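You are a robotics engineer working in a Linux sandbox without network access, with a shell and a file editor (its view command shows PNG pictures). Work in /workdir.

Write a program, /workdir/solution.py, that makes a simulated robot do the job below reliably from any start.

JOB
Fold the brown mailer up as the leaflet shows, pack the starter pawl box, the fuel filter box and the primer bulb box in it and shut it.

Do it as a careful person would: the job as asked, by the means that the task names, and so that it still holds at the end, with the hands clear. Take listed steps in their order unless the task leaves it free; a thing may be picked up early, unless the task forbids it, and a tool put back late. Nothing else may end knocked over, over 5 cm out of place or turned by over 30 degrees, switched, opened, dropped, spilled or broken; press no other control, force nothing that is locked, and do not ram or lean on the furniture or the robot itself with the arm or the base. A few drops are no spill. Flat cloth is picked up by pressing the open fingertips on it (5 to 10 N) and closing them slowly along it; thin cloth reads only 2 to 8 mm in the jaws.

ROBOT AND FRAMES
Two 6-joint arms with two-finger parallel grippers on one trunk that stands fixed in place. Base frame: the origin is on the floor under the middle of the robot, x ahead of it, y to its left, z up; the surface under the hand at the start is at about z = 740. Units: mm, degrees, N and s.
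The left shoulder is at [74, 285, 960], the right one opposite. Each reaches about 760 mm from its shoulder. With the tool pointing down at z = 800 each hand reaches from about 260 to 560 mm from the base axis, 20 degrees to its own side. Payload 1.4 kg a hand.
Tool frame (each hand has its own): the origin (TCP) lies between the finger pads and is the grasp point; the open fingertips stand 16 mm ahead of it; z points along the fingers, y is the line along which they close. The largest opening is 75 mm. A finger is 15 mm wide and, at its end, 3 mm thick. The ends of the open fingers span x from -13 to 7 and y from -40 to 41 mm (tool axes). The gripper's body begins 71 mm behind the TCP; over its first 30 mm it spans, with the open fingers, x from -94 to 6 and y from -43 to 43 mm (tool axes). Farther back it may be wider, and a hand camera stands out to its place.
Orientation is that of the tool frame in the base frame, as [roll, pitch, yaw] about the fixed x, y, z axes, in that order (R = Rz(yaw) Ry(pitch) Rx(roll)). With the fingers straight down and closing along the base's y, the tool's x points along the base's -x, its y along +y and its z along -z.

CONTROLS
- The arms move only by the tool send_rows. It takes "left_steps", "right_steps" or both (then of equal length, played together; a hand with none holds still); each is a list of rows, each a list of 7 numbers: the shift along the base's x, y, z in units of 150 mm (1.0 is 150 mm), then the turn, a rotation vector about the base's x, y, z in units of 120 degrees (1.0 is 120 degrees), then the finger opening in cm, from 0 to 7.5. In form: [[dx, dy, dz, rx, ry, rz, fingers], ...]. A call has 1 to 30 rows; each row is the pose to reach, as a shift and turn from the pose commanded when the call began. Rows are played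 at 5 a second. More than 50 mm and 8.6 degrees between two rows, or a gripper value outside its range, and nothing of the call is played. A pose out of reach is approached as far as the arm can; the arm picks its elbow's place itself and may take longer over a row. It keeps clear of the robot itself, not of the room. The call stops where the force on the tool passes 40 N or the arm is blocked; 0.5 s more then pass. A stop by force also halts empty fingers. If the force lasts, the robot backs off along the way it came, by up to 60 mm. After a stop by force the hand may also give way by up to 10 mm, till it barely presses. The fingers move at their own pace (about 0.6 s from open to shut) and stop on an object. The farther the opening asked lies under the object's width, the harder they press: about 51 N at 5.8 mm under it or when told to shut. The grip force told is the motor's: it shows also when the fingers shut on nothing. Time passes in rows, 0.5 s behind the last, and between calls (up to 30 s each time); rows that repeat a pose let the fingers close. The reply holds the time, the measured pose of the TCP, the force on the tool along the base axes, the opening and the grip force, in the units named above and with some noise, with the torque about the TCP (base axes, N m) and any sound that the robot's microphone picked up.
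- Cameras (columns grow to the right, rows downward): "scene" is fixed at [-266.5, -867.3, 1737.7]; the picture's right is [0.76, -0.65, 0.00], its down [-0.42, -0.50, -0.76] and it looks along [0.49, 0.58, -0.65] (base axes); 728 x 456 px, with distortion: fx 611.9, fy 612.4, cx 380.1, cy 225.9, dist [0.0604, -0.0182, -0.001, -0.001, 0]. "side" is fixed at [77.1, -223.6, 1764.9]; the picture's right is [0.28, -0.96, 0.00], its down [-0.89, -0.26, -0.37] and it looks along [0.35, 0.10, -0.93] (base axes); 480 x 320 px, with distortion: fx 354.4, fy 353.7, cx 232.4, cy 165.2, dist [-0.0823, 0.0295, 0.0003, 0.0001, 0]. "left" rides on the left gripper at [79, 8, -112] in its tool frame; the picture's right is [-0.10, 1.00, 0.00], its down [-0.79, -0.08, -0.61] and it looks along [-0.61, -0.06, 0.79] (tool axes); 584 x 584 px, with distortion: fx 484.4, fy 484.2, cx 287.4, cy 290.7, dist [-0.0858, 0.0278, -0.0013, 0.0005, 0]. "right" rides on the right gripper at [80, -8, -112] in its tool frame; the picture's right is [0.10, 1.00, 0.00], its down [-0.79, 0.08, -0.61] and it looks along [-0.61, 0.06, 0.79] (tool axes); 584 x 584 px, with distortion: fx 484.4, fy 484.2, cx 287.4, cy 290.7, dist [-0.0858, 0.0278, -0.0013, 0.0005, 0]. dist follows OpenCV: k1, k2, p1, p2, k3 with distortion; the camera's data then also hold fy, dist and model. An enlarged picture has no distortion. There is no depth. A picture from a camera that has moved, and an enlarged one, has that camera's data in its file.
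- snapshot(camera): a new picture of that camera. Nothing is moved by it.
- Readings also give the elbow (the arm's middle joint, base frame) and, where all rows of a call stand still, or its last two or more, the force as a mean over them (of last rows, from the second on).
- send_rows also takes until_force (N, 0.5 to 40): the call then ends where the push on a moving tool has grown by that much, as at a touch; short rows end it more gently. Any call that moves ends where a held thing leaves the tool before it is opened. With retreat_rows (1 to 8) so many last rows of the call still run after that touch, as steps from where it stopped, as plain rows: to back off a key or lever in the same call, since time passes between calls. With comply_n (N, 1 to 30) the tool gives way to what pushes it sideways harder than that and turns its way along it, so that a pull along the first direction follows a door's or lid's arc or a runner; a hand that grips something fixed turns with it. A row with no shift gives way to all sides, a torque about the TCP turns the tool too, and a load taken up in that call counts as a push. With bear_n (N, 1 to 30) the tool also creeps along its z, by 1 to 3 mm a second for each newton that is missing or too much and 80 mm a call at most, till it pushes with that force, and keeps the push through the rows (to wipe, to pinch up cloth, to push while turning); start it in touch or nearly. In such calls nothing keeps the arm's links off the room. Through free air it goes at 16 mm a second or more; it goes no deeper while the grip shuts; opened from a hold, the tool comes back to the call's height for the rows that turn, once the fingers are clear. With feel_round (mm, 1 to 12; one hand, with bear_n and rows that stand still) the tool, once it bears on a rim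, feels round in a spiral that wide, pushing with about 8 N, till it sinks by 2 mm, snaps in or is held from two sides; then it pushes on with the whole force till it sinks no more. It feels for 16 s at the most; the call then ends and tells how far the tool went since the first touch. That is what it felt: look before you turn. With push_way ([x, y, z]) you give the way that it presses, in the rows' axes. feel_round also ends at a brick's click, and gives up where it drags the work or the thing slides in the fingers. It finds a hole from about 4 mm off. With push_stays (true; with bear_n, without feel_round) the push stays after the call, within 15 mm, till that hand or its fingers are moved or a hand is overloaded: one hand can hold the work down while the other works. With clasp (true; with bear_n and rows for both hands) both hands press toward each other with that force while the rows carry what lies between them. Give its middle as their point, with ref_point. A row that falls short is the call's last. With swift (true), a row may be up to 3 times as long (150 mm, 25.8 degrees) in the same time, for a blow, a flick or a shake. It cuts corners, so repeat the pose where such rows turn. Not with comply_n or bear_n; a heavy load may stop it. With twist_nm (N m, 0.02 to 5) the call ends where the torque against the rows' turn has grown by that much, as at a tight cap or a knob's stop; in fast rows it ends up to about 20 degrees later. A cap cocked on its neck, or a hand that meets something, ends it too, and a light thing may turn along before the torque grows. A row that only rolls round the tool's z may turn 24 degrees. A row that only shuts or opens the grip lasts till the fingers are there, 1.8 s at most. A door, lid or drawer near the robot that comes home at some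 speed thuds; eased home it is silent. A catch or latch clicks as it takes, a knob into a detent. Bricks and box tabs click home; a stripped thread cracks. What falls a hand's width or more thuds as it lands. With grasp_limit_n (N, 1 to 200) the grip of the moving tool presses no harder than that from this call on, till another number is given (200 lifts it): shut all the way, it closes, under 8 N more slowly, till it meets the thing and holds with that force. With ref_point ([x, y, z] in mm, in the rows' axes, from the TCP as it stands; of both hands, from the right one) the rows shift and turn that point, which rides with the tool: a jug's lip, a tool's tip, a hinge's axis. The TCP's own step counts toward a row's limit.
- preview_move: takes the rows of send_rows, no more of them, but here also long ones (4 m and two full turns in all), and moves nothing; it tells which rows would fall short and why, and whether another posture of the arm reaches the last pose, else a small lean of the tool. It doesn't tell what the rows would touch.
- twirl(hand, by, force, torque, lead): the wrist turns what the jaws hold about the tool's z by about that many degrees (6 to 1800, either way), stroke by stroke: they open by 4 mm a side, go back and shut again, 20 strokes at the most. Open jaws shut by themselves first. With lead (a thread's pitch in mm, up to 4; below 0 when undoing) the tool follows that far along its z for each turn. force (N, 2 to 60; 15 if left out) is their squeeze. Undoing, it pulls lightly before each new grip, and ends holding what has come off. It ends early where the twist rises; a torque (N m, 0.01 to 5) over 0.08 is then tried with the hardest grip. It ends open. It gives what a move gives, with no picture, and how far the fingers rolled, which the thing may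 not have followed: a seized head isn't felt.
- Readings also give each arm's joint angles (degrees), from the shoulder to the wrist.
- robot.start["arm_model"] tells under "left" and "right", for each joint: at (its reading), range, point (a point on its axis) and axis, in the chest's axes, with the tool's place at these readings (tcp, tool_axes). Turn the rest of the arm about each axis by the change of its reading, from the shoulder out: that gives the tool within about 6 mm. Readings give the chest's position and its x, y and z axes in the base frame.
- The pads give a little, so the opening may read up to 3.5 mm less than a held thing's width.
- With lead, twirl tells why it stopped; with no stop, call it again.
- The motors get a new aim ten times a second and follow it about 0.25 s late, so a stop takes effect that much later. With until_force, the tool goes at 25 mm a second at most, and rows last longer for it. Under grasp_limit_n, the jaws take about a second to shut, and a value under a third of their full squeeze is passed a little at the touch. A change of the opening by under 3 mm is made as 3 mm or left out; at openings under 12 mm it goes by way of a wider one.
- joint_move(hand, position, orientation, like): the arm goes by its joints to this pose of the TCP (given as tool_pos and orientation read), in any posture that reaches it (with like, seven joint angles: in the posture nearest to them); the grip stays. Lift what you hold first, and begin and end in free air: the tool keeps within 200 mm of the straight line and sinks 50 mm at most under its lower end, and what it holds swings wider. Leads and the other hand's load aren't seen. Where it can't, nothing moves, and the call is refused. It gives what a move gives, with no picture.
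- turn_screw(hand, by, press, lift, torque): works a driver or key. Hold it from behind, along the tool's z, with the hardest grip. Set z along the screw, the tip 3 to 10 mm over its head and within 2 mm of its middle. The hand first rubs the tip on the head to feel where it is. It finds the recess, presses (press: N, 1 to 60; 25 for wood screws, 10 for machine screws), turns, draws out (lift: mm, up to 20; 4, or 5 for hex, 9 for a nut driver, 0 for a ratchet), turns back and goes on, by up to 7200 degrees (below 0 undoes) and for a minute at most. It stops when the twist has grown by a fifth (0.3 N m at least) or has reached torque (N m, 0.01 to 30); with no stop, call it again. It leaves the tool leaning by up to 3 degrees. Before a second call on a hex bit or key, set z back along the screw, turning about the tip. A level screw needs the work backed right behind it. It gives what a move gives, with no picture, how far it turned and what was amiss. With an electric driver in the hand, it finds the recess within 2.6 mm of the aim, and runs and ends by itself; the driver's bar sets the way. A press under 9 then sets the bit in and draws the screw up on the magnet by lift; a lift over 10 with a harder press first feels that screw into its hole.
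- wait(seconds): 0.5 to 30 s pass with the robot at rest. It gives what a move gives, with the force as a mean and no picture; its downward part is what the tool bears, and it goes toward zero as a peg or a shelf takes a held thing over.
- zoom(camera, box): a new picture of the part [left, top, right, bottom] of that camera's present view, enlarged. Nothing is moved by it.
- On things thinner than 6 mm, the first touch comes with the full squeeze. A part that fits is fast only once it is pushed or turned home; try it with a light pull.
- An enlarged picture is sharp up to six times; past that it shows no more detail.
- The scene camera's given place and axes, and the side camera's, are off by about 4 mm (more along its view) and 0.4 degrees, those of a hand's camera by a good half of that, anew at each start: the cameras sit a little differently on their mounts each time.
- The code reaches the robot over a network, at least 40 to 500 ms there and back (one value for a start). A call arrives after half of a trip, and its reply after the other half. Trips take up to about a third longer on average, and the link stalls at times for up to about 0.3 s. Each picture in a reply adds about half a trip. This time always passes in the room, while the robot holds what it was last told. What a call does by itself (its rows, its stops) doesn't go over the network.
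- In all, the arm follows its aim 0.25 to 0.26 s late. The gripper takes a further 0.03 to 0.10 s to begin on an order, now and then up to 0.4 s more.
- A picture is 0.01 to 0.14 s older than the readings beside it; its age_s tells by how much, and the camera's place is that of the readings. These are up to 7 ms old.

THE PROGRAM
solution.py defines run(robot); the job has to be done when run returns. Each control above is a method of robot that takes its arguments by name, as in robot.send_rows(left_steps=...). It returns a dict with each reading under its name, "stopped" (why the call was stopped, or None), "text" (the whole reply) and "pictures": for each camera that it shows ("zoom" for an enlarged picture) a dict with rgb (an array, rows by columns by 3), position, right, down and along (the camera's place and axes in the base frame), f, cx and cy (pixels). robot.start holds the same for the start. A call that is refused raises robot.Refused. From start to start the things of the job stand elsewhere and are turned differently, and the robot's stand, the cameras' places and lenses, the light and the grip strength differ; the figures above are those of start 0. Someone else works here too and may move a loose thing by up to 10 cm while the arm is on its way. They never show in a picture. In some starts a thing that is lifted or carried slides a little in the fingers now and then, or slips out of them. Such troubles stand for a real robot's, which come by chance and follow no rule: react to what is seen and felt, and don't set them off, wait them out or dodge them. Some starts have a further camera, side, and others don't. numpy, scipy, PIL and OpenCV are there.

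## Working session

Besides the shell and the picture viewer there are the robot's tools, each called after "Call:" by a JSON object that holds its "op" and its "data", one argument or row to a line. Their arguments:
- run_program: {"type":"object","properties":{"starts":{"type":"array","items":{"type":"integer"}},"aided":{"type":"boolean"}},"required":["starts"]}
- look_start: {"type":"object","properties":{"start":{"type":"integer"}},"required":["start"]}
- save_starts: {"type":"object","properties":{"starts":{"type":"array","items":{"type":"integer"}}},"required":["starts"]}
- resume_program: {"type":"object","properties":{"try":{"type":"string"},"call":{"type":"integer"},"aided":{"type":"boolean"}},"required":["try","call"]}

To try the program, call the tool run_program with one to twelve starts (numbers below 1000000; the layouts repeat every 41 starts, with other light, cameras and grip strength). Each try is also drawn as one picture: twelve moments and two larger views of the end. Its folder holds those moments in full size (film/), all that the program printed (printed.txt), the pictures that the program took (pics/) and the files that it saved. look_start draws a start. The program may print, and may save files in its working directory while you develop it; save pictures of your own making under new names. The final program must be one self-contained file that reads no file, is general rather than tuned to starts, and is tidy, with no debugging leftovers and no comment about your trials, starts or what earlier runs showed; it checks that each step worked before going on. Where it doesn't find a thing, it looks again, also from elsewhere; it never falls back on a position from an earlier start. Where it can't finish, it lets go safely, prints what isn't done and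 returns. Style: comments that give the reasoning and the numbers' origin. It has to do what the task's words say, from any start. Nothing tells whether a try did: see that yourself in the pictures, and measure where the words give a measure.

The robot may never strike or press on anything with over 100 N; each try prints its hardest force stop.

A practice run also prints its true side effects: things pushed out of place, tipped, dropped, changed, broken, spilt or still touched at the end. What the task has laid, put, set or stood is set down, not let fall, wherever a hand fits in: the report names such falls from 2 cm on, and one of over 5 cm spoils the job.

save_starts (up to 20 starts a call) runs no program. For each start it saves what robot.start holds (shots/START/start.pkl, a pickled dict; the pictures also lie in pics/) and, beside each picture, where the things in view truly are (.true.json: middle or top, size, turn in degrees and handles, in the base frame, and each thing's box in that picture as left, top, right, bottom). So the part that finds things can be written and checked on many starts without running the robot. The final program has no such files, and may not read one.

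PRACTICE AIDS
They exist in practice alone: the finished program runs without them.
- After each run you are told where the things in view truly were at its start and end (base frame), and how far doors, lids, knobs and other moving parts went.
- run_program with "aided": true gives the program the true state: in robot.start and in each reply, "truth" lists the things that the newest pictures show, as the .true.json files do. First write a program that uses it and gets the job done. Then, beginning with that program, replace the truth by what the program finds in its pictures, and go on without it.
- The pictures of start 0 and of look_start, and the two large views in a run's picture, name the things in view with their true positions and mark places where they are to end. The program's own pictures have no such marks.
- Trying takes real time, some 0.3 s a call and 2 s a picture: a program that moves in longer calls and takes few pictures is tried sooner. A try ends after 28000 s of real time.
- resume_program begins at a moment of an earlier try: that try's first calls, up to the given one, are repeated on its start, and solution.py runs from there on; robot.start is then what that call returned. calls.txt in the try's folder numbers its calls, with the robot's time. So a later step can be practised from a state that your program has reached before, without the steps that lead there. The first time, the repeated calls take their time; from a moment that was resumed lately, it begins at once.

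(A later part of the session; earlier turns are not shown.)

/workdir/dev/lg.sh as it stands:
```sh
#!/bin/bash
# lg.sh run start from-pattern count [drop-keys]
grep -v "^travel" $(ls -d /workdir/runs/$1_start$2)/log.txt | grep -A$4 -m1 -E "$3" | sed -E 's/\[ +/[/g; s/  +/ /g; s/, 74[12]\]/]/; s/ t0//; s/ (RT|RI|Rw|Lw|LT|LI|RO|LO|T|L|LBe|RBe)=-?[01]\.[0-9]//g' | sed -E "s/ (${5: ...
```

```bash
cd /workdir && for s in 164 168; do echo == $s; dev/lg.sh 131 $s hooked 26 "RO|LO|RT|LBe|RBe|RFe|LFe|RI|LT|LI|F|B|Rw|Lw" 200; done
```

```text
== 164
hooked l [3.4 30.4 147.4] miss [-1.9 1. -7.8] F[-0.4 0.5 -1.2] o42 M[387, 3] -90.0 L=4.7 T=124.9
lead 0.0 l [3.6 17.2 145.5] miss [-1.7 -0.6 -5.5] F[-0.5 -0.6 -0.7] o38 M[387, 3] -90.0 L=13.1 T=122.3
lead [0.4 -1.2 3.8] l [3.6 12.9 144. ] miss [0. 0. 0.] F[0. 0. 0.] o35 M[387, 2] -90.0 L=17.1 T=123.3
lead [0.1 -0.4 1.2] l [4.5 -2.3 131.8] miss [-1.2 0.1 -2. ] F[0.1 -0.5 -3.1] o36 M[387, 2] -90.0 L=31.5 T=121.2
lead [0. -0.9 1.8] l [2.8 -21.1 112.1] miss [-3.4 -10.2 -3.8] F[0.2 0.8 -4.3] o41 M[387, 2] -89.0 L=51.8 T=107.9
lead [7.2 -2.6 3.2] l [0.1 -25.7 88.2] miss [-7.8 -15.1 -14.1] F[-0.4 0.9 -1.6] o44 M[396, 4] -90.0 L=70.7 T=91.0
lead [12.8 -6.1 10.8] l [-2.2 -21.5 78.1] miss [-13.8 -10.9 -17.5] F[0.3 1.5 -1.1] o44 M[406, 6] -90.0 L=76.4 T=84.1
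lead [10.3 -10.1 13.8] l [2. -14.7 76.7] miss [-13.6 1.5 -9.9] F[0.8 1.7 -1.5] o47 M[418, 4] -89.0 L=75.5 T=82.1
lead [2.2 -12.5 11.1] l [7.3 -41.7 74.3] miss [-10.6 -8.6 -12.4] F[-0.1 -1.1 -0.2] o54 M[398, 1] -89.0 L=81.6 T=69.4
lead [6.8 -11.1 12. ] l [6.6 -43.5 80. ] miss [-9.9 -10.4 -11.9] F[-0.1 -0.2 -0.6] o62 M[397, 1] -89.0 L=82.1 T=69.4
lead [9.4 -10.2 12. ] l [7.1 -45.5 83.8] miss [-8.6 -8.9 -11. ] F[-0.3 -0.1 0.4] o75 M[399, 1] -89.0 L=82.7 T=69.3
press 6 l [6.7 -44.8 78.5] miss [1.4 1.8 4.8] F[0.3 0. -3.7] o75 M[399, 1] -89.0 L=85.9 T=54.9
press 14 l [7. -44.2 78.7] miss [1.7 2.5 5. ] F[0.3 0.1 -11.3] o74 M[399, 1] -89.0 L=86.5 T=48.3
While shutting the lid: the lid does not go right down.
OBS 541 [407.1 1.3 -88.9] moved [9.6 -2.6 0.3] err [10.1 0.3 0.1] fit 0.046 cpu 0.4 back 93/nan lid 53/nan tuck 55/55
OBS 548 [406.3 0. -89.3] moved [-0.8 -1.2 -0.4] err [9.3 -1. -0.3] fit 0.052 cpu 0.1
lead 0.0 l [4.8 -40.9 125.4] miss [-0.5 0.6 3.2] F[0.6 0.2 -1.3] o56 M[397, 1] -89.0 L=54.7 T=55.0
lead [-0.4 -0.4 -2.2] l [7.4 -35.5 108.9] miss [1.7 -2.7 1.3] F[-0. 0.3 0. ] o66 M[397, 1] -89.0 L=56.5 T=65.6
lead [1.7 1.1 -1.6] l [5.7 -28.5 98.1] miss [1.5 -7.7 0.4] F[-0.2 0.6 0.7] o72 M[397, 1] -89.0 L=58.8 T=77.4
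lead [5.9 1.5 -0.7] l [5.3 -22.2 93.9] miss [1.4 -14.9 3. ] F[-0.6 1.1 0.5] o72 M[398, 1] -89.0 L=61.5 T=83.5
lead [12.2 1.6 -2.3] l [6.1 -14.3 91.3] miss [2.1 -21.4 6.4] F[0.4 2.6 -1.8] o68 M[401, 1] -89.0 L=64.8 T=94.0
lead [18.6 2.3 -5.2] l [5.9 -11.5 91.8] miss [2.5 -25. 9.8] F[0.5 2.9 -3. ] o68 M[401, 1, 743] -89.0 t1 L=65.7 T=95.5
lead [18.7 2.2 -6.8] l [9.7 -21.6 76.2] miss [6.3 -16.9 -1.7] F[-0.3 5. -4.9] o45 M[413, -2] -89.0 L=78.0 T=85.4
lead [17.3 5.3 -0.8] l [8.8 -23.1 73. ] miss [8.5 -14.1 1. ] F[-1.1 5.3 -2.7] o48 M[414, -2] -89.0 L=79.7 T=82.7
lead [15. 7.7 -0.9] l [-2.4 -25.8 69.1] miss [-0.2 -2.8 -3. ] F[-0.7 -1. -1.2] o54 M[411, 2] -92.0 L=84.5 T=65.7
lead [6.4 2.2 1.8] l [-1.6 -32.8 74.2] miss [-4.8 3.4 -5. ] F[-0.6 -1.5 0.3] o62 M[407, 2] -92.0 L=84.8 T=63.9
lead [-0.4 -2.8 4. ] l [0.8 -41.1 78.2] miss [-7.3 8. -6. ] F[-0.2 -1.5 0.6] o75 M[405, 1] -92.0 L=85.1 T=61.7
== 168
hooked l [2.2 29.6 147.2] miss [-3.1 0.2 -8. ] F[-0.6 0.6 -1. ] o42 M[387, -3] -91.0 L=5.8 T=123.2
lead 0.0 l [2.1 19.6 144.8] miss [-3.2 1.8 -6.2] F[-0.5 -1. -0.2] o30 M[387, -3] -90.0 L=14.8 T=129.4
lead [-1.3 -2.2 4.3] l [2.6 11.1 142.1] miss [-4.9 6.1 -5.5] F[0.1 -1.6 -2.6] o35 M[387, -3] -90.0 L=19.6 T=121.4
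lead [-4.7 -4.1 5.1] l [2.3 -5.8 132.3] miss [-7.1 1.5 -5.5] F[0.3 -0.8 -2.6] o35 M[387, -3] -90.0 L=33.9 T=114.0
lead [-2.4 -6.2 5.4] l [1.6 -23.1 110.6] miss [-9.9 -9.8 -8.9] F[0.1 0.3 -2.4] o42 M[386, -3] -90.0 L=52.4 T=102.9
lead [6.1 -8.8 7.9] l [1.8 -22.6 91.5] miss [-12.2 -11. -15.5] F[-0.2 0.8 -1.8] o42 M[396, -3] -89.0 L=67.1 T=94.5
lead [9.5 -11.2 13.2] l [1.9 -18.7 82.3] miss [-14.6 -4.8 -15.7] F[-0.1 0.7 -0.5] o42 M[407, -3] -89.0 L=72.8 T=89.5
lead [5.9 -12.9 14.1] l [4.8 -15.1 78.7] miss [-13.4 5.4 -8.2] F[-0.2 0.1 0.2] o47 M[414, -4] -89.0 L=73.1 T=85.3
lead [-2. -13.2 10. ] l [9. -40.6 77. ] miss [-9.5 -4.8 -9.7] F[-0.4 -1.6 0.2] o54 M[398, -6] -90.0 L=79.0 T=68.1
lead [2.8 -10.6 9.8] l [9.2 -43.4 81. ] miss [-6.7 -7.9 -10. ] F[-0.9 -0.7 0.3] o62 M[398, -6] -90.0 L=80.5 T=68.1
lead [6.4 -7.9 9.9] l [8.9 -44.4 85.3] miss [-4.3 -6.2 -8.7] F[-0.8 -0.4 0.4] o75 M[398, -6] -90.0 L=80.8 T=68.0
press 6 l [8.3 -44.2 78. ] miss [3. 1.3 3.1] F[-0. 0.2 -3.7] o75 M[398, -6] -90.0 L=85.8 T=54.2
press 14 l [8.8 -43.8 77.7] miss [3.5 1.7 2.8] F[-0.8 0. -9.9] o74 M[398, -6] -90.0 L=86.5 T=47.7
OBS 564 [397.1 -7. -90. ] moved [11.5 -3.5 0.1] err [0.1 -1. 0. ] fit 0.053 cpu 0.5 back 92/nan lid 53/54 tuck 53/53
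While shutting the lid: the lid flap stands at 53 degrees.
OBS 566 [397.3 -7. -90. ] moved [0.1 0. -0. ] err [0.3 -1. -0. ] fit 0.053 cpu 0.3 back 92/nan lid 53/54 tuck 53/53
OBS 569 [397.4 -8.3 -90.1] moved [0.1 -1.3 -0. ] err [0.4 -2.3 -0.1] fit 0.058 cpu 0.1
lead 0.0 l [4.2 -42.9 123.9] miss [-1.1 0.4 1. ] F[0.5 0.1 -1. ] o54 M[397, -6] -90.0 L=54.4 T=53.5
lead [-0.3 -0.8 -0.7] l [6.1 -37.8 109.4] miss [0. -3.9 -0.2] F[-0.3 0.2 0.7] o66 M[397, -6] -90.0 L=55.4 T=64.2
lead [2.6 -0.2 -0.1] l [4.5 -28.5 98.9] miss [-1. -7.8 -0.6] F[-0.2 0.4 1. ] o72 M[397, -6] -90.0 L=58.8 T=75.7
lead [6.2 -0.8 0.4] l [4.6 -21.6 93.3] miss [-1.5 -14.4 1.3] F[0. 1.1 -0.3] o72 M[398, -6] -90.0 L=61.3 T=84.4
lead [11.9 -1.3 -0.8] l [5.3 -16.1 90. ] miss [-1.3 -22.9 3.6] F[-0.1 2. -0.6] o68 M[400, -6] -90.0 L=64.3 T=94.3
lead [19.6 -1.3 -2.7] l [5.4 -13. 90.5] miss [-1.1 -27.4 6. ] F[0.2 2.7 -1.4] o68 M[401, -6] -90.0 L=64.2 T=96.8
lead [19.6 -0.9 -3.9] l [7.2 -24. 72.2] miss [0.9 -20.2 -8.6] F[-1.2 3.9 -2.3] o45 M[412, -8] -90.0 L=80.3 T=81.5
lead [19.4 0.4 4.7] l [6. -25.7 68.8] miss [1. -18.7 -8.7] F[-1.8 4.4 -0.5] o48 M[412, -8] -90.0 L=80.5 T=81.1
lead [18.6 0.8 7.4] l [-1.1 -27. 70.9] miss [-5.6 -7.8 -9.8] F[-1. -1.2 0.2] o54 M[409, -5] -92.0 L=82.4 T=68.2
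lead [11.1 -3.7 9.1] l [-1.1 -33.1 76. ] miss [-10. -1.9 -10.7] F[-0.4 -1.3 0.8] o62 M[407, -5] -92.0 L=82.7 T=68.0
```

```bash
cd /workdir && sed -n 1,260p src/b_rig.py
```

```text
# ---------------------------------------------------------------- moving the arms

# The joints act as springs (N m per radian) behind some friction (the angle by which each trails its aim).
STIFFNESS = np.array([80.0, 80, 80, 10, 10, 10])
FRICTION = np.radians([.23, .7, .45, .45, .45, .33])
MOST_LAG = 92.0  # the robot takes an arm for blocked when it trails its aim by some 105 mm
OPEN = 75.0


class Step:
    """A point on a hand's way: fingertip place, tool axes, opening, and the force to exert there."""

    def __init__(self, P=None, R=None, opening=None, push=(0, 0, 0), finger=0, moment=(0, 0, 0)):
        self.P = None if P is None else np.asarray(P, float)
        self.push = np.r_[push, moment] if len(push) == 3 else push
        self.R, self.opening, self.finger = R, opening, finger

    def after(self, last):
        """This step in full: what it leaves out stays as in the last, and a place given for one finger becomes the middle's."""
        R = last.R if self.R is None else self.R
        opening = last.opening if self.opening is None else self.opening
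        return Step(last.P if self.P is None else self.P - self.finger * opening / 2 * R[:, 1], R, opening, self.push)


class Arm:
    def __init__(self, name):
        self.name, self.side = name, 1 if name == "left" else -1
        self.model = ArmModel(self.side)
        self.q = self.goal = self.aim = None  # joint angles: as read, as wanted, as commanded
        self.way, self.moved = np.zeros(6), np.zeros(6)
        self.step = None
        self.opening = self.gap = OPEN
        self.adrift = False  # after a stop, the aim is known only roughly
        self.holding = None
        self.refused = []  # joint angles at which the robot ended a move, for nearing itself

    def read(self, reply):
        R = Rotation.from_euler("xyz", reply[self.name + "_orientation"], degrees=True).as_matrix()
        self.read_pose = np.array(reply[self.name + "_tool_pos"]) + TIP_AHEAD * R[:, 2], R
        q = inverse(self.side, *self.read_pose)
        if q is None:
            a = np.array(reply[self.name + "_joint angles"])
            q = np.radians([-self.side * a[0], a[1], a[3], a[4], self.side * (a[5] - 90), -self.side * a[6]])
        if self.q is not None:
            self.moved = np.where(abs(q - self.q) > np.radians(.1), np.sign(q - self.q), self.moved)
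        self.q, self.gap = q, reply[self.name + "_opening"]
        self.force = np.array(reply[self.name + "_ft_force"])

    def pose(self):
        return self.model.pose(self.q, self.moved, weight_torques(self.side, self.q) - self.strain())

    def balls(self, q, opening):
        """The balls that cover the arm, where they truly are at these joint readings."""
        centres, radii = arm_balls(self.side, q + self.model.zero, opening)
        return centres + self.model.pose(q)[0] - chain(self.side, q + self.model.zero)[0], radii

    def clearance(self, q):
        """Room (mm) from the robot's own body; there is none within some 8 degrees of a pose that it refused."""
        return min([body_clearance(self.side, q)] + [4 * np.degrees(abs(q - bad).max()) - 30 for bad in self.refused])

    def strain(self):
        """Joint torques beyond friction: what the arm presses with."""
        if self.aim is None:
            return np.zeros(6)
        lag = self.aim - self.q
        return STIFFNESS * (lag - np.clip(lag, -FRICTION, FRICTION))

    def push(self):
        """The force at the fingertips that best explains the strain."""
        P, _, points, axes = chain(self.side, self.q)
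        scatter = STIFFNESS * FRICTION
        return np.linalg.lstsq(np.cross(axes, P - points) / 1000 / scatter[:, None], self.strain() / scatter, rcond=None)[0]

    def load(self, q, push):
        """Joint torques that give the fingertips this push."""
        P, _, points, axes = chain(self.side, q)
        return np.c_[np.cross(axes, P - points), axes][:, :len(push)] @ push / 1000

    def give(self, way):
        """How many mm the fingertips yield for each newton along this way."""
        torques = self.load(self.q, way)
        return 1000 * torques @ (torques * (1 / STIFFNESS + self.model.flex))

    def command(self, q, push):
        """The aim that brings the joints to q: ahead of it by their friction and by the spring the push needs."""
        change = q - self.goal
        moving = abs(change) > np.radians(.08)
        self.way = np.where(moving, np.sign(change), self.way)
        self.goal = np.where(moving, q, self.goal)
        give = self.load(q, push) * (1 / STIFFNESS + self.model.flex)
        give *= MOST_LAG / max(MOST_LAG, np.linalg.norm(chain(self.side, q + give)[0] - chain(self.side, q)[0]))
        aim = q + self.way * (FRICTION + ArmModel.PLAY) + give
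        short = 4 - body_clearance(self.side, aim)
        if 0 < short < 40:
            P, R = chain(self.side, aim)[:2]
            aim = inverse(self.side, P - short * BACKWARD, R)
        return np.clip(aim, LOW + np.radians(.7), HIGH - np.radians(.7))


class Rig:
    """Both arms, moved in true coordinates."""

    def __init__(self, robot):
        self.robot = robot
        self.arms = {name: Arm(name) for name in HANDS}
        self.heard = []
        self.take(robot.start)

    def take(self, reply):
        self.reply = reply
        for arm in self.arms.values():
            arm.read(reply)
        self.heard += [line for line in reply["text"].split("\n") if line.startswith("heard")]

    def wait(self, seconds):
        self.take(self.robot.wait(seconds=seconds))

    def jump(self, name, P, R):
        """Go by the joints through free air; this also tells exactly what the arm's aim is."""
        arm = self.arms[name]
        q = arm.model.joints(np.asarray(P, float), R)
        tip, axes = chain(arm.side, q)[:2]
        a = np.degrees(q)
        self.take(self.robot.joint_move(
            hand=name, position=(tip - TIP_AHEAD * axes[:, 2]).tolist(),
            orientation=Rotation.from_matrix(axes).as_euler("xyz", degrees=True).tolist(),
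            like=[-arm.side * a[0], a[1], 0, a[2], a[3], 90 + arm.side * a[4], -arm.side * a[5]]))
        arm.goal, arm.aim, arm.way, arm.adrift = q, q, np.zeros(6), False
        arm.step = Step(np.asarray(P, float), R, arm.opening)

    def move(self, speed=20.0, pause=0, by_joints=False, **ways):
        """Lead the hands through their steps together, at about `speed` mm a row. Tells whether all was played."""
        options = {k: ways.pop(k) for k in list(ways) if k not in HANDS}
        ways = {name: way if isinstance(way, list) else [way] for name, way in ways.items()}
        rows, last = {name: [] for name in ways}, {name: self.arms[name].step for name in ways}
        for k in range(max(len(way) for way in ways.values())):
            legs = {name: (last[name], way[min(k, len(way) - 1)].after(last[name])) for name, way in ways.items()}
            count = max(self.length(name, *leg, speed, by_joints) for name, leg in legs.items())
            for name, (a, b) in legs.items():
                for f in np.arange(1, count + 1) / count:
                    if by_joints:
                        q = (1 - f) * self.solve(name, a.P, a.R) + f * self.solve(name, b.P, b.R)
                    else:
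                        q = self.solve(name, a.P + f * (b.P - a.P), Rotation.from_rotvec(f * rotvec(b.R @ a.R.T)).as_matrix() @ a.R)
                    rows[name].append((q, a.push + f * (b.push - a.push), b.opening))
                last[name] = b
        for name, planned in rows.items():
            arm = self.arms[name]
            aims = [(arm.command(q, push), opening) for q, push, opening in planned]
            rows[name], arm.step = aims + aims[-1:] * pause, last[name]
        return self.play(rows, **options)

    def lead(self, name, steps, beyond=0.0, most=20.0, **options):
        """Follow steps under a load that is only roughly known: each is aimed beyond by what the last ones fell short."""
        for step in steps:
            self.move(**{name: Step(step.P + beyond, step.R, step.opening, step.push, step.finger)}, **options)
            self.note(f'lead {beyond}', name)
            beyond = beyond - .7 * (self.miss(name) + beyond)
            beyond *= most / max(most, np.linalg.norm(beyond))
        return beyond

    def length(self, name, a, b, speed, by_joints):
        far = np.linalg.norm(b.P - a.P) + 2.5 * np.linalg.norm(b.push[:3] - a.push[:3])
        angle = np.linalg.norm(rotvec(b.R @ a.R.T))
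        if by_joints:
            angle = abs(self.solve(name, a.P, a.R) - self.solve(name, b.P, b.R)).max()
        return int(max(1, np.ceil(far / speed), np.ceil(np.degrees(angle) / min(7, speed / 3))))

    def solve(self, name, P, R):
        """Joint angles for a pose. Just beyond the arm's range the fingertips still go to P, and the hand leans a little."""
        arm = self.arms[name]
        q = arm.model.joints(P, R)
        if margin(q) >= 1:
            return q

        def errors(q):
            at, axes = arm.model.pose(q)
            return np.r_[at - P, np.degrees(rotvec(axes @ R.T)) / 5]

        bounds = LOW + np.radians(1), HIGH - np.radians(1)
        fit = least_squares(errors, np.clip(arm.q if q is None else q, *bounds), bounds=bounds, ftol=1e-4)
        if np.linalg.norm(fit.fun) > 3:
            raise Trouble(f"the {name} hand cannot reach {np.round(P)}")
        return fit.x

    def play(self, rows, **options):
        """Send joint aims as rows, split so that none exceeds the 50 mm and 8.6 degrees allowed."""
        def tcp(name, q):
            P, R = chain(self.arms[name].side, q)[:2]
            return P - TIP_AHEAD * R[:, 2], R

        fine = {name: [] for name in rows}
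        before = {name: self.arms[name].aim for name in rows}
        for k in range(len(next(iter(rows.values())))):
            ends = [(tcp(name, before[name]), tcp(name, rows[name][k][0])) for name in rows]
            count = int(max(max(np.linalg.norm(b[0] - a[0]) / 44, np.linalg.norm(rotvec(b[1] @ a[1].T)) / .13) for a, b in ends)) + 1
            for name in rows:
                q, opening = rows[name][k]
                fine[name] += [(before[name] + (q - before[name]) * i / count, opening) for i in range(1, count + 1)]
                before[name] = q
        for first in range(0, len(next(iter(fine.values()))), 30):
            steps, played = {}, {}
            for name, part in fine.items():
                arm, part = self.arms[name], part[first:first + 30]
                P0, R0 = tcp(name, arm.aim)
                poses = [(*tcp(name, q), opening) for q, opening in part]
                steps[name + "_steps"] = [[*((P - P0) / 150).tolist(), *(np.degrees(rotvec(R @ R0.T)) / 120).tolist(), float(opening) / 10]
                                          for P, R, opening in poses]
                played[name] = [(arm.aim, arm.opening)] + part
            try:
                self.take(self.robot.send_rows(**steps, **options))
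            except self.robot.Refused as refusal:
                self.break_off({name: aims[0] for name, aims in played.items()})
                raise Trouble(f"a move was refused: {refusal}")
            if stopped := self.reply["stopped"]:  # the robot now aims both arms where they stand
                self.break_off({name: (arm.q, arm.opening) for name, arm in self.arms.items()})
                if "left the tool" in stopped:
                    return False
                raise Trouble(f"a move was stopped: {stopped}")
            if short := re.search(r"(\w+) hand out of reach.*?row (\d+).*?short by ([\d.]+) mm", self.reply["text"]):
                name, row, missing = short[1], int(short[2]), float(short[3])  # the call ended part of the way through this row
                (a, _), (b, opening) = played[name][row - 1:row + 1]
                share = missing / max(missing, 1, np.linalg.norm(tcp(name, b)[0] - tcp(name, a)[0]))
                self.break_off({hand: aims[row] for hand, aims in played.items()} | {name: (b + share * (a - b), opening)})
                if "robot's body" in self.reply["text"]:
                    self.arms[name].refused.append(b)
                raise Trouble("a move fell short")
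            for name, aims in played.items():
                self.arms[name].aim, self.arms[name].opening = aims[-1]
        return True

    def break_off(self, aims):
        """A move did not run to its end. Go on from these aims and openings, which are right only roughly."""
        for name, (aim, opening) in aims.items():
            arm = self.arms[name]
            arm.goal, arm.aim, arm.opening, arm.way, arm.adrift = arm.q, aim, opening, np.zeros(6), True
            arm.step = Step(*arm.pose(), opening)

    def miss(self, name):
        """How far the fingertips are from where they were sent."""
        arm = self.arms[name]
        return arm.pose()[0] - arm.step.P

    def settle(self, *names, within=1.5, tries=4):
        """In free air: nudge the joints until the fingertips are where they were sent.

        Friction scatters, so a nudge starts out too weak and grows only for a joint that has not got there.
        """
        effort = {name: np.zeros(6) for name in names}
        for _ in range(tries):
            rows = {}
            for name in names:
                arm = self.arms[name]
                if np.linalg.norm(self.miss(name)) < within:
                    continue
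                arm.goal = self.solve(name, arm.step.P, arm.step.R)
                error = arm.goal + ArmModel.PLAY * arm.moved - arm.q
                way = np.sign(error) * (abs(error) > np.radians([.1, .1, .1, .15, .15, .3]))
```

```bash
cd /workdir && grep -n "def note" -A28 dev/harness.py; ls runs | tail -40 | tr '\n' ' '
```

```text
112_start146 113_start146 114_start146 115_start150 116_start150 117_start150 118_start150 119_start105 119_start109 119_start110 119_start154 119_start155 119_start156 119_start157 119_start158 119_start159 119_start160 119_start161 119_start99 120_start109 121_start109 122_start109 123_start109 124_start109 125_start109 126_start109 127_start109 128_start109 129_start109 130_start109 131_start162 131_start163 131_start164 131_start165 131_start166 131_start167 131_start168 131_start169 131_start170 131_start191 
```

```bash
cd /workdir && for s in 162 163 165 169; do echo == $s; dev/lg.sh 131 $s hooked 9 "RO|LO|RT|LBe|RBe|RFe|LFe|RI|LT|LI|F|B|Rw|Lw" 200; done
```

```text
== 162
hooked l [-0. 29.7 146.7] miss [-5.3 0.3 -8.5] F[-0.3 0.4 -0.8] o42 M[394, -8] -91.0 L=4.1 T=124.9
lead 0.0 l [1. 17.4 144.1] miss [-4.3 -0.3 -6.9] F[-0.2 -0.8 -1.1] o37 M[394, -8] -91.0 L=13.3 T=123.6
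lead [0.2 -3. 4.8] l [0.7 16.8 143.4] miss [0. 0. 0.] F[0. 0. 0.] o37 M[394, -8] -91.0 L=13.9 T=124.5
lead [0.1 -0.9 1.4] l [1.8 -7.1 127.7] miss [-4.4 -4.7 -6.4] F[0.2 -0.3 -2.8] o37 M[394, -8] -91.0 L=35.3 T=116.9
lead [3.3 -3.3 4.9] l [-14.8 -31.6 86.1] miss [-23.4 -24. -33. ] F[-0.3 0. 1.1] o42 M[348, -153] -89.0 L=13.0 T=68.8
lead [10.2 -9.9 14.1] l [-9.5 -27.4 81.7] miss [-24.8 -19.8 -31.5] F[-0. 0.1 1. ] o42 M[348, -153] -89.0 L=13.0 T=68.8
lead [9.1 -10.9 14.1] l [-6.7 -23.5 73.9] miss [-22.9 -9.2 -25. ] F[0.4 0.7 0. ] o46 M[348, -153] -89.0 L=13.0 T=68.8
lead [6. -12.7 14.3] l [-3.6 -20.7 67.5] miss [-21.5 -0.3 -19.6] F[0.9 1.1 -1. ] o46 M[348, -153] -89.0 L=13.0 T=68.8
lead [1.6 -14.4 13.8] l [1.8 -54.3 67.1] miss [-17.9 -21.6 -23. ] F[-0. 0. 0.] o54 M[348, -153] -89.0 L=13.0 T=68.8
lead [10.2 -11. 13.2] l [1.7 -45.8 74.7] miss [-14.6 -17.1 -19.1] F[-0.1 0. 0.3] o62 M[349, -153] -89.0 L=13.4 T=68.8
== 163
hooked l [2.4 28.9 146.9] miss [-2.9 -0.5 -8.4] F[-0.4 0.5 -1.1] o42 M[393, -4] -92.0 L=4.8 T=123.9
lead 0.0 l [3.1 17.5 145.3] miss [-2.2 -0.3 -5.6] F[-0.3 -0.6 -1.7] o37 M[393, -4] -92.0 L=12.0 T=122.1
lead [0.2 -1.5 4. ] l [2.8 15. 144.3] miss [0. 0. 0.] F[0. 0. 0.] o36 M[393, -4] -92.0 L=14.2 T=123.0
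lead [0. -0.5 1.2] l [2.1 -7.7 131. ] miss [-3.6 -5.3 -2.9] F[0. -0.6 -2.2] o36 M[393, -4] -92.0 L=34.0 T=114.0
lead [3.7 -2.7 2.4] l [1.7 -22.4 107.3] miss [-6.3 -15.2 -9.2] F[0.1 0.8 -3. ] o43 M[394, -4] -91.0 L=53.2 T=108.1
lead [11.7 -5.4 7.1] l [1.6 -27.1 99.4] miss [-8.9 -21.1 -6.9] F[1.5 3.3 -6.5] o43 M[394, -4] -91.0 L=58.8 T=106.7
lead [17.2 -7.7 6.6] l [2.9 -12.3 84.8] miss [-9.8 -6.3 -6.6] F[-0. 1.3 -1.5] o44 M[412, -6] -91.0 L=67.8 T=108.1
lead [9.5 -9.3 6.6] l [3.2 -13. 74.7] miss [-11.1 3.8 -4.7] F[-0.2 0.1 -0.1] o47 M[416, -6] -91.0 L=74.2 T=102.2
lead [0. -10.5 5.2] l [5.1 -41.3 70.8] miss [-10.7 -6.5 -10.1] F[-0.3 -1.6 -0.2] o54 M[396, -9] -92.0 L=81.9 T=97.0
lead [4.4 -10.7 8.6] l [4.9 -45.2 75.9] miss [-11. -10.2 -12.7] F[-0.4 -0.7 0.4] o62 M[395, -8] -92.0 L=83.1 T=96.0
== 165
hooked l [3.8 32.1 147.5] miss [-1.5 2.8 -7.7] F[-0.3 0.5 -2.1] o42 M[381, 0] -91.0 L=4.5 T=124.2
lead 0.0 l [3.6 18.7 145.8] miss [-1.7 1. -5.1] F[-0.2 -0.7 -1.6] o38 M[381, 0] -91.0 L=12.3 T=120.6
lead [-0.7 -1.2 3.6] l [3.9 9.3 142.8] miss [-2.6 3.8 -4.1] F[-0.1 -1.3 -2.4] o36 M[381, 0] -91.0 L=20.3 T=118.0
lead [-2.8 -2.2 3.9] l [3.9 -5.2 133.2] miss [-3.6 0.1 -3.4] F[0.3 -0.4 -3.5] o36 M[381, 0] -91.0 L=33.0 T=112.5
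lead [-1. -3.2 3.6] l [3.9 -20.2 110.2] miss [-4.5 -8.4 -7.5] F[0.1 0.5 -3.5] o43 M[381, 0] -90.0 L=51.6 T=105.7
lead [5.6 -4.1 6.3] l [3.6 -25.8 100.7] miss [-5.8 -13.6 -4.7] F[0.7 2.2 -5.1] o43 M[381, 0] -90.0 L=58.8 T=103.8
lead [11.2 -5.3 5.2] l [6.3 -13.4 91.4] miss [-4.3 -1.2 1.5] F[0.1 1.6 -2.5] o44 M[396, -2] -90.0 L=63.9 T=105.9
lead [4.2 -4.6 0.5] l [5.9 -9.4 77.5] miss [-4. 12.8 4.1] F[0.8 1.5 -2.9] o47 M[404, -2] -90.0 L=72.8 T=102.6
lead [-7.7 -4.1 -2.7] l [5.6 -42.9 67.1] miss [-3.8 -0.5 -6.1] F[-0.6 -2.3 0.5] o54 M[380, -2] -89.0 L=85.2 T=94.2
lead [-2. -3.9 3.5] l [3.7 -48.1 73.1] miss [-5.5 -6.7 -10.7] F[-0.8 -0.6 0.5] o62 M[379, -2] -89.0 L=86.1 T=93.3
== 169
hooked l [2.8 25.8 148. ] miss [-2.5 -3.6 -7.2] F[-0. 0.9 -2. ] o42 M[412, -5] -94.0 L=7.6 T=121.1
lead 0.0 l [4.3 14. 146.4] miss [-1. -3.7 -4.6] F[0.1 -0. -2.6] o39 M[412, -5] -94.0 L=15.5 T=118.0
lead [2.6 -0.8 3.2] l [3.2 5.4 142.2] miss [0. 0. 0.] F[0. 0. 0.] o36 M[412, -5] -94.0 L=22.7 T=116.3
lead [0.8 -0.2 1. ] l [4.3 -6.2 133.1] miss [-1.2 -4.4 -0.6] F[0.5 -0.3 -3.9] o36 M[412, -5] -94.0 L=33.8 T=113.9
lead [3.3 -1. 0.7] l [0.6 -32.1 97.7] miss [-5.5 -24.6 -17.1] F[-0.6 1.2 -2.5] o43 M[413, -5] -93.0 L=66.4 T=78.0
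lead [16.2 -4.5 10.9] l [-7.4 -26.5 83.4] miss [-16.4 -25.1 -26.6] F[0.5 1.8 -2.5] o43 M[424, 2] -93.0 L=75.7 T=74.8
lead [12.9 -8.1 12.9] l [-7.7 -25.1 74.2] miss [-20.5 -15. -23.5] F[0.4 1.1 -0.5] o46 M[431, 1] -94.0 L=79.9 T=71.8
lead [9.1 -11.5 13.6] l [-4.1 -21. 69.4] miss [-20.5 -4.2 -17. ] F[0.8 1.1 -0.5] o45 M[438, -1] -93.0 L=81.5 T=71.9
lead [4.1 -14.6 13. ] l [8. -43. 73.2] miss [-11.7 -12.5 -15.3] F[-0.4 -1.1 0.2] o54 M[421, -8] -92.0 L=81.7 T=65.5
lead [8.8 -11.9 13.4] l [7.7 -44. 79.9] miss [-9.1 -13.5 -13.3] F[-0.5 -0.3 0.1] o62 M[422, -8] -92.0 L=81.8 T=65.4
```

```bash
cd /workdir && grep -v "^travel" runs/131_start191/log.txt | sed -E 's/\[ +/[/g; s/  +/ /g; s/ t0//' | cut -c1-200 | head -90; cat runs/131_start191/printed.txt | head -20
```

```text
STAGE 0 finding the mailer and the boxes clock 0.0
calibrated [452.9 -285.8 67. ] 6 1.7
calibrated [454.7 -285.6 67.1] 20 12.6
calibrated [455.1 -284.8 67.2] 19 3.9
plan [398 0 -90] 0.0 [370 -30 7] 60.2
CHECKPOINT s0 clock 94.6 calls 53
STAGE 1 raising the front and back walls clock 94.6
take fuel filter box left (20, -1, 0)
box fuel filter box left [456.5 221.4 752. ] 54.3 seen [0.7 1.9 0. ] 0.4 [70. 34. 24.]
gripped 33.1 l [471.3 195.8 6.1] miss [-0.5 1.5 -1. ] F[0.1 -0.1 -0.5] o33 M[454, -288, 741] 66.0 
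berth [567.2 353.3 752. ] -34
down l [628.4 145.8 5.3] miss [-2.8 4.5 -1.8] F[0.1 -0.4 -1.9] o33 M[454, -288, 741] 66.0 
take starter pawl box left (20, 1, 0)
box starter pawl box left [324.7 137. 751. ] 154.4 seen [1.2 -1.5 0. ] 0.1 [85. 26. 22.]
gripped 25.4 l [337.7 280.6 6. ] miss [0.6 1.3 -1.1] F[0. 0. 0.] o25 M[454, -288, 741] 66.0 
berth [416.3 458.6 751. ] 4
down l [666.3 325.8 5.3] miss [-5.1 4.3 -1.8] F[0.3 -0.4 -2.2] o25 M[454, -288, 741] 66.0 
OBS 87 [454.7 -286.3 67.1] moved [-0.4 -1.5 -0.1] err [0.7 1.7 1.1] fit 0.049 cpu 0.2
drag [[100, 175], [-50, -25]] 15/15 l [97.5 175.2 7.1] miss [-2.5 0.2 4.1] F[-1.1 -0.9 -8.6] o4 r [-51.1 -22.5 5.3] miss [-1.1 2.5 2.3] F[0.2 -0.1 -6.4] o4 M[454, -288, 741] 66.0 
dragged l [385. 194. 3.5] miss [-19.7 15.8 0.5] F[6.5 -0.3 -5. ] o4 r [157.5 207.4 4.9] miss [0.9 -1.2 1.9] F[2.7 2.2 -8.5] o4 M[377, -91, 741] 32.0 
OBS 97 [374.6 -89.4 32.7] moved [4.6 -59.4 25.7] err [-2.4 1.6 0.7] fit 0.016 cpu 0.1
drag [[100, 150], [-50, -50]] 5/5 l [101.2 148.7 6.1] miss [1.2 -1.3 3.1] F[-0.1 -1.3 -8.6] o4 r [-51.5 -48.7 5.7] miss [-1.5 1.3 2.7] F[0.3 0.2 -7.5] o5 M[377, -91, 741] 32.0 
dragged l [168.3 150.5 5.6] miss [-15. 6.1 2.6] F[4.6 -1.1 -8. ] o4 r [-39.6 30.3 4.8] miss [-1.1 1.2 1.8] F[1.3 3.3 -8.8] o5 M[381, -54, 741] 18.0 
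OBS 106 [378.2 -52.6 18.4] moved [8.2 -22.6 11.4] err [-2.8 1.4 0.4] fit 0.016 cpu 0.1
drag [[0, 175], [0, -75]] 4/4 l [-0.4 174. 6. ] miss [-0.4 -1. 3. ] F[0.3 -1.8 -9.7] o4 r [0.8 -76. 5.5] miss [0.8 -1. 2.5] F[0.4 0.6 -8.5] o4 M[381, -54, 741] 18.0 
dragged l [24.4 198.3 6.3] miss [-9.7 2.6 3.3] F[3.6 0.9 -9.2] o4 r [-8.5 -53.9 5.2] miss [7. -4.4 2.2] F[-1.3 3.5 -8. ] o4 M[377, -39, 742] 13.0 
OBS 115 [373.8 -37.2 13.5] moved [3.8 -7.2 6.5] err [-3.2 1.8 0.5] fit 0.016 cpu 0.1
OBS 118 [374.3 -36.1 13.7] moved [0.6 1. 0.1] err [-2.7 2.9 0.7] fit 0.016 cpu 0.1
edge r [23. -85.9 3.1] miss [-5. -1.3 0.6] F[0.1 14. -5. ] o71 M[377, -39, 741] 13.0 
crack 5 4 r57.8 r [24.4 -78.5 8.1] miss [-3.6 5.9 -0.3] F[-0.1 12.8 1.6] o71 M[376, -32, 741] 13.0 F=4.7
crack 10 10 r58.0 r [24.1 -78.1 14. ] miss [-3.9 5.7 0.1] F[-0.1 13.1 2.5] o71 M[376, -32, 741] 13.0 F=10.1
crack 15 14 r57.8 r [23.9 -77. 18. ] miss [-4.1 5.7 -1.3] F[-0.2 13.1 3.1] o71 M[376, -32, 741] 13.0 F=13.8
crack 20 17 r57.9 r [23.9 -76.6 20.2] miss [-4.1 4.5 -4.3] F[-0.3 13.4 2.6] o71 M[376, -32, 741] 13.0 F=15.8
crack 25 140 r44.0 r [18. 8.7 41.7] miss [-10. 87.8 12. ] F[0.8 0.1 3. ] o70 M[376, -32, 741] 13.0 F=1.3
edge r [26.5 -78.6 3.2] miss [-1.5 5.9 0.8] F[-0. 12.6 -4.2] o71 M[376, -32, 741] 13.0 F=1.3
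crack 5 5 r57.2 r [26.7 -78.2 8.9] miss [-1.3 6.3 0.5] F[-0.2 12.7 1.7] o71 M[376, -32, 741] 13.0 F=7.0
crack 10 11 r57.9 r [26.4 -77.8 14.9] miss [-1.6 6. 1. ] F[-0.2 13. 2.2] o71 M[376, -32, 741] 13.0 F=13.0
crack 15 14 r57.4 r [26.8 -77. 17.7] miss [-1.2 5.7 -1.6] F[-0.3 13. 2.3] o71 M[376, -32, 741] 13.0 F=14.9
crack 20 16 r57.3 r [26.2 -76.1 19.7] miss [-1.8 5. -4.8] F[-0.4 13.3 2.1] o71 M[376, -32, 741] 13.0 F=17.2
crack 25 19 r57.4 r [26.3 -75.4 22.5] miss [-1.7 3.7 -7.1] F[-0.5 13.6 1.7] o71 M[376, -32, 741] 13.0 F=19.8
crack 30 21 r57.2 r [26.2 -74.7 24.2] miss [-1.8 2. -10.4] F[-0.6 13.7 1.2] o71 M[376, -32, 741] 13.0 F=21.4
crack 35 27 r57.3 r [26.1 -72.2 29.7] miss [-1.9 1.5 -9.6] F[-0.5 13.7 -0.2] o71 M[376, -32, 741] 13.0 F=27.0
down r [27. -135. 0.7] miss [-1. -0.5 -1.3] F[0. 0.2 -0.4] o0 M[376, -32, 741] 13.0 F=9.6
under r [25.6 -105.1 0.7] miss [-2.4 -0.6 -0.5] F[0. 2.8 -0.9] o0 M[376, -32, 741] 13.0 F=10.0
sweep 48 35 M220 lag 2.2 at 32 r [24.5 -97.7 21.6] miss [-3.5 1. -3.3] F[-0. 2.9 3. ] o0 M[376, -32, 741] 13.0 F=31.9
sweep 48 50 M232 lag -0.6 at 51 r [24.7 -89.1 33.6] miss [-3.3 2.1 -1.5] F[0.3 3.6 2.5] o0 M[376, -32, 741] 13.0 F=45.0
sweep 48 68 M228 lag 6.2 at 60 r [23.7 -83. 37.2] miss [-4.3 -3.9 -7. ] F[1.2 6.1 1.2] o0 M[376, -32, 741] 13.0 F=52.1
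sweep 48 86 M271 lag 0.1 at 86 r [23.9 -64.8 46.3] miss [-4.1 0.1 -2.8] F[1.2 5.1 1.5] o0 M[376, -32, 741] 13.0 F=75.3
sweep 48 104 M272 lag 0.0 at 104 r [23. -52.5 38.5] miss [-5. -2.7 -10.8] F[1. 5.6 0.2] o0 M[376, -32, 741] 13.0 F=88.5
sweep 48 122 M273 lag -2.4 at 126 r [22.6 -42. 29.5] miss [-5.4 -6.7 -15.3] F[0.8 6.5 -1.3] o0 M[376, -32, 741] 13.0 F=105.6
sweep 48 134 M236 lag -1.3 at 136 r [26.9 -35.9 28.2] miss [-1.1 -9.1 -11.3] F[0.9 6.3 -1.9] o0 M[376, -32, 741] 13.0 F=117.6
OBS 163 [368.8 -32.6 13.6] moved [-5. 4.5 0.1] err [-2.2 1.4 0.6] fit 0.015 cpu 0.5 front 62/58 back 0/-0 lid -1/-0
OBS 170 [367.9 -32.2 13.5] moved [-0.9 0.5 -0.1] err [-3.1 1.8 0.5] fit 0.014 cpu 0.1
edge l [46.9 251.5 3.7] miss [-3.1 0.9 1.3] F[-0. -5.6 -3.6] o69 M[371, -34, 741] 13.0 F=58.2 LO=0.6
crack 5 4 r230.3 l [47.1 251.6 20.1] miss [-2.9 1.8 -2.8] F[-0.2 -5.4 2.7] o69 M[371, -34, 741] 13.0 F=58.2 B=2.2 L=2.4 LO=0.6
crack 10 10 r230.6 l [46.5 249.3 41.5] miss [-3.5 2. -1.2] F[0. -5.9 0.8] o69 M[371, -34, 741] 13.0 F=58.2 B=4.9 L=5.5 T=1.3 LO=0.6
crack 15 15 r230.2 l [46.9 244.6 62. ] miss [-3.1 1.5 -0.2] F[0.1 -6.2 -0.3] o69 M[371, -34, 741] 13.0 F=58.2 B=7.4 L=8.9 T=3.0 LO=0.6
crack 20 20 r229.7 l [46.7 238.4 80.2] miss [-3.3 1.3 -1.1] F[0.1 -6. 0. ] o69 M[371, -34, 741] 13.0 F=58.2 B=9.7 L=11.9 T=4.5 LO=0.6
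crack 25 24 r229.1 l [46.5 231. 97.3] miss [-3.5 1.4 -2.5] F[-0.1 -5.5 1.4] o69 M[371, -34, 741] 13.0 F=58.2 B=11.9 L=14.8 T=5.9 LO=0.6
crack 30 32 r212.5 l [48.1 203.4 117.2] miss [-1.9 -17. -0.3] F[0.2 -1.7 3.1] o69 M[371, -34, 741] 13.0 F=58.1 L=2.6 LO=0.6
down l [48.3 301. 2.9] miss [-1.7 0.5 0.9] F[0.1 -1.1 -1.4] o0 M[371, -34, 741] 13.0 F=58.1 L=2.6 LO=0.6
under l [49.3 280.4 2.1] miss [-0.7 20.9 -1.3] F[1.6 -17.4 -9.4] o0 M[372, -36, 741] 12.0 F=58.1 L=2.9 LO=0.5
sweep 203 8 M200 lag 15.2 at 4 l [51.3 280.7 12.6] miss [1.3 22.5 -12.2] F[0.1 -11.6 -3.2] o0 M[372, -37, 741] 12.0 F=58.1 L=6.4
sweep 203 18 M752 lag -10.9 at 21 l [52.5 246.9 69.6] miss [2.5 -4.2 10.1] F[-0.2 -1.4 0.9] o0 M[373, -37, 741] 12.0 F=58.0 B=10.8 L=15.5 T=3.1
sweep 203 30 M439 lag -7.8 at 32 l [51.8 229.2 104.4] miss [1.8 -5.6 5.7] F[-0.7 0.5 0.5] o0 M[373, -37, 741] 12.0 F=58.0 B=18.1 L=18.5 T=4.1
sweep 200 45 M231 lag 1.1 at 45 l [50.3 201.6 138. ] miss [0.3 0.2 -1.4] F[-0.2 -0.7 0. ] o0 M[373, -37, 741] 12.0 F=58.0 B=29.0 L=19.6 T=4.2
sweep 195 60 M262 lag -0.5 at 60 l [48.2 158.5 169.2] miss [-1.8 0.2 1.3] F[0.3 -1.7 -0.6] o0 M[373, -37, 741] 12.0 F=58.0 B=44.6 L=19.5 T=4.0
sweep 180 75 M246 lag -1.6 at 76 l [50. 106.6 175.4] miss [-0. -1.3 1.3] F[0.3 -1.2 -0.2] o0 M[373, -37, 741] 12.0 F=58.0 B=60.9 L=19.0 T=2.6
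sweep 140 85 M187 lag 0.5 at 85 l [51.5 74.3 141.4] miss [1.5 0.6 0.9] F[-0.3 -2.2 -1. ] o0 M[373, -37, 741] 12.0 F=58.0 B=73.1 L=16.3 T=1.4
sweep 100 90 M204 lag 0.9 at 90 l [51. 62.4 102.1] miss [1. 0.9 0.6] F[0.1 -3.4 -1. ] o0 M[373, -37, 741] 12.0 F=58.0 B=80.8 L=13.2 T=1.4 Lw=1.1
sweep 70 95 M228 lag -2.7 at 97 l [52.1 52.4 74.1] miss [2.1 -3. 2.4] F[-0.3 -1.7 0.1] o0 M[373, -37, 741] 12.0 F=58.0 B=90.1 L=9.8 T=1.4
sweep 48 100 M163 lag -3.7 at 103 l [51.1 47.1 62.7] miss [1.1 -6. 13. ] F[0.8 -1.3 0. ] o0 M[373, -37, 741] 12.0 F=58.0 B=95.9 L=7.6 T=1.4
sweep 48 112 M84 lag 0.6 at 111 l [47.1 45.7 43.3] miss [-2.9 2.5 -4.5] F[-0. -1.9 -0.3] o0 M[373, -37, 741] 12.0 F=58.0 B=100.9 L=7.6 T=1.4
sweep 48 124 M103 lag 0.8 at 123 l [50.4 36.9 40.9] miss [0.4 3.1 -3.2] F[-0.5 -3. -0.7] o0 M[373, -37, 741] 12.0 F=58.0 B=112.2 L=4.8 LBe=1.3
sweep 48 135 M124 lag 4.1 at 130 l [50.1 31.7 39.2] miss [0.1 5.6 0.2] F[-0.4 -5.5 -1.7] o0 M[373, -37, 741] 12.0 F=58.0 B=119.1 L=-4.1 LBe=1.3
OBS 208 [369.6 -35.6 12.6] moved [0.8 -2.9 -1. ] err [-3.4 1.4 0.6] fit 0.013 cpu 0.6 front 58/58 back 55/54 lid -0/2
squeeze 70 l [17.9 77.7 43.4] miss [-2.1 0. -1.5] F[0. -0.2 0.1] o0 r [17.6 -79.1 42.5] miss [-2.4 -1.5 -2.4] F[0. 2. -0.5] o0 M[375, -42, 749] 11.0 t4 F=60.4 B=62.1 L=2.6 T=-1.4 LBe=1.2 Lw=1.1
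squeeze 85 l [21.8 63.9 49.8] miss [1.8 -1.8 0.9] F[-0.1 -0.5 1.1] o0 r [18.6 -65.9 49.5] miss [-1.4 -0.2 0.6] F[0.2 2.3 -0. ] o0 M[383, -53, 775] 12.0 t23 F=60.4 B=76.1 L=2.5 T=-1.4 LBe=1.2 Lw=1.1
squeeze 100 l [21.9 53. 48.9] miss [1.9 -0.1 -0.8] F[0. -2.8 0.6] o0 r [15.8 -50.1 48.4] miss [-4.2 3. -1.2] F[0.2 1.5 0.2] o0 M[382, -63, 786] 10.0 t31 F=58.5 B=77.7 L=2.9 T=-1.4 LBe=1.2 Lw=1.1
squeeze 115 l [21.5 40.8 42.2] miss [1.5 0. -4.9] F[-0. -2.2 0.5] o0 r [15.2 -37.5 41.3] miss [-4.8 3.2 -5.8] F[0. 1.5 -0.1] o0 M[379, -70, 789] 9.0 t35 F=58.3 B=78.8 L=3.7 T=-1.4 LBe=1.2 Lw=1.1
squeeze 130 l [20.8 31.3 29.6] miss [0.8 1.8 -11.9] F[-0. -2.1 0.6] o0 r [13. -27.5 26.7] miss [-7. 2. -14.7] F[0.1 0.9 0.2] o0 M[376, -72, 785] 9.0 t34 F=58.2 B=77.1 L=4.2 LO=1.1 LBe=1.2 Lw=1.1
squeeze 142 l [14.6 28. 8.3] miss [-5.4 6.2 -26.7] F[0.1 -1.4 -0.2] o0 r [10.4 -20.4 8.3] miss [-9.6 1.3 -26.7] F[-0.1 1.1 -0.5] o0 M[367, -68, 773] 13.0 t31 F=58.2 B=76.0 L=4.9 LO=1.5 LBe=1.2
squeeze 150 l [13.5 27.5 4. ] miss [-6.5 10. -25.8] F[0.1 -5.2 -4.5] o0 r [9.2 -20.5 1.1] miss [-10.8 -3.1 -28.7] F[1. 4.8 -5.6] o0 M[365, -67, 770] 14.0 t29 F=58.8 B=75.8 L=4.9 LO=0.9 LBe=1.2 Rw=0.8
squeezed l [13.6 27.5 4.1] miss [-6.4 10. -25.7] F[0.2 -5.7 -4.7] o0 r [9.4 -20.4 1.6] miss [-10.6 -2.9 -28.2] F[1.1 4.9 -5.8] o0 M[365, -67, 770] 14.0 t29 F=58.8 B=75.7 L=4.9 LO=0.9 LBe=1.2 Rw=0.8
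While raising the front and back walls: the mailer was not recognised.
While raising the front and back walls: the mailer was not recognised.
While raising the front and back walls: the mailer was not recognised.
While raising the front and back walls: the mailer was not recognised.
FAILED 1 raising the front and back walls
```

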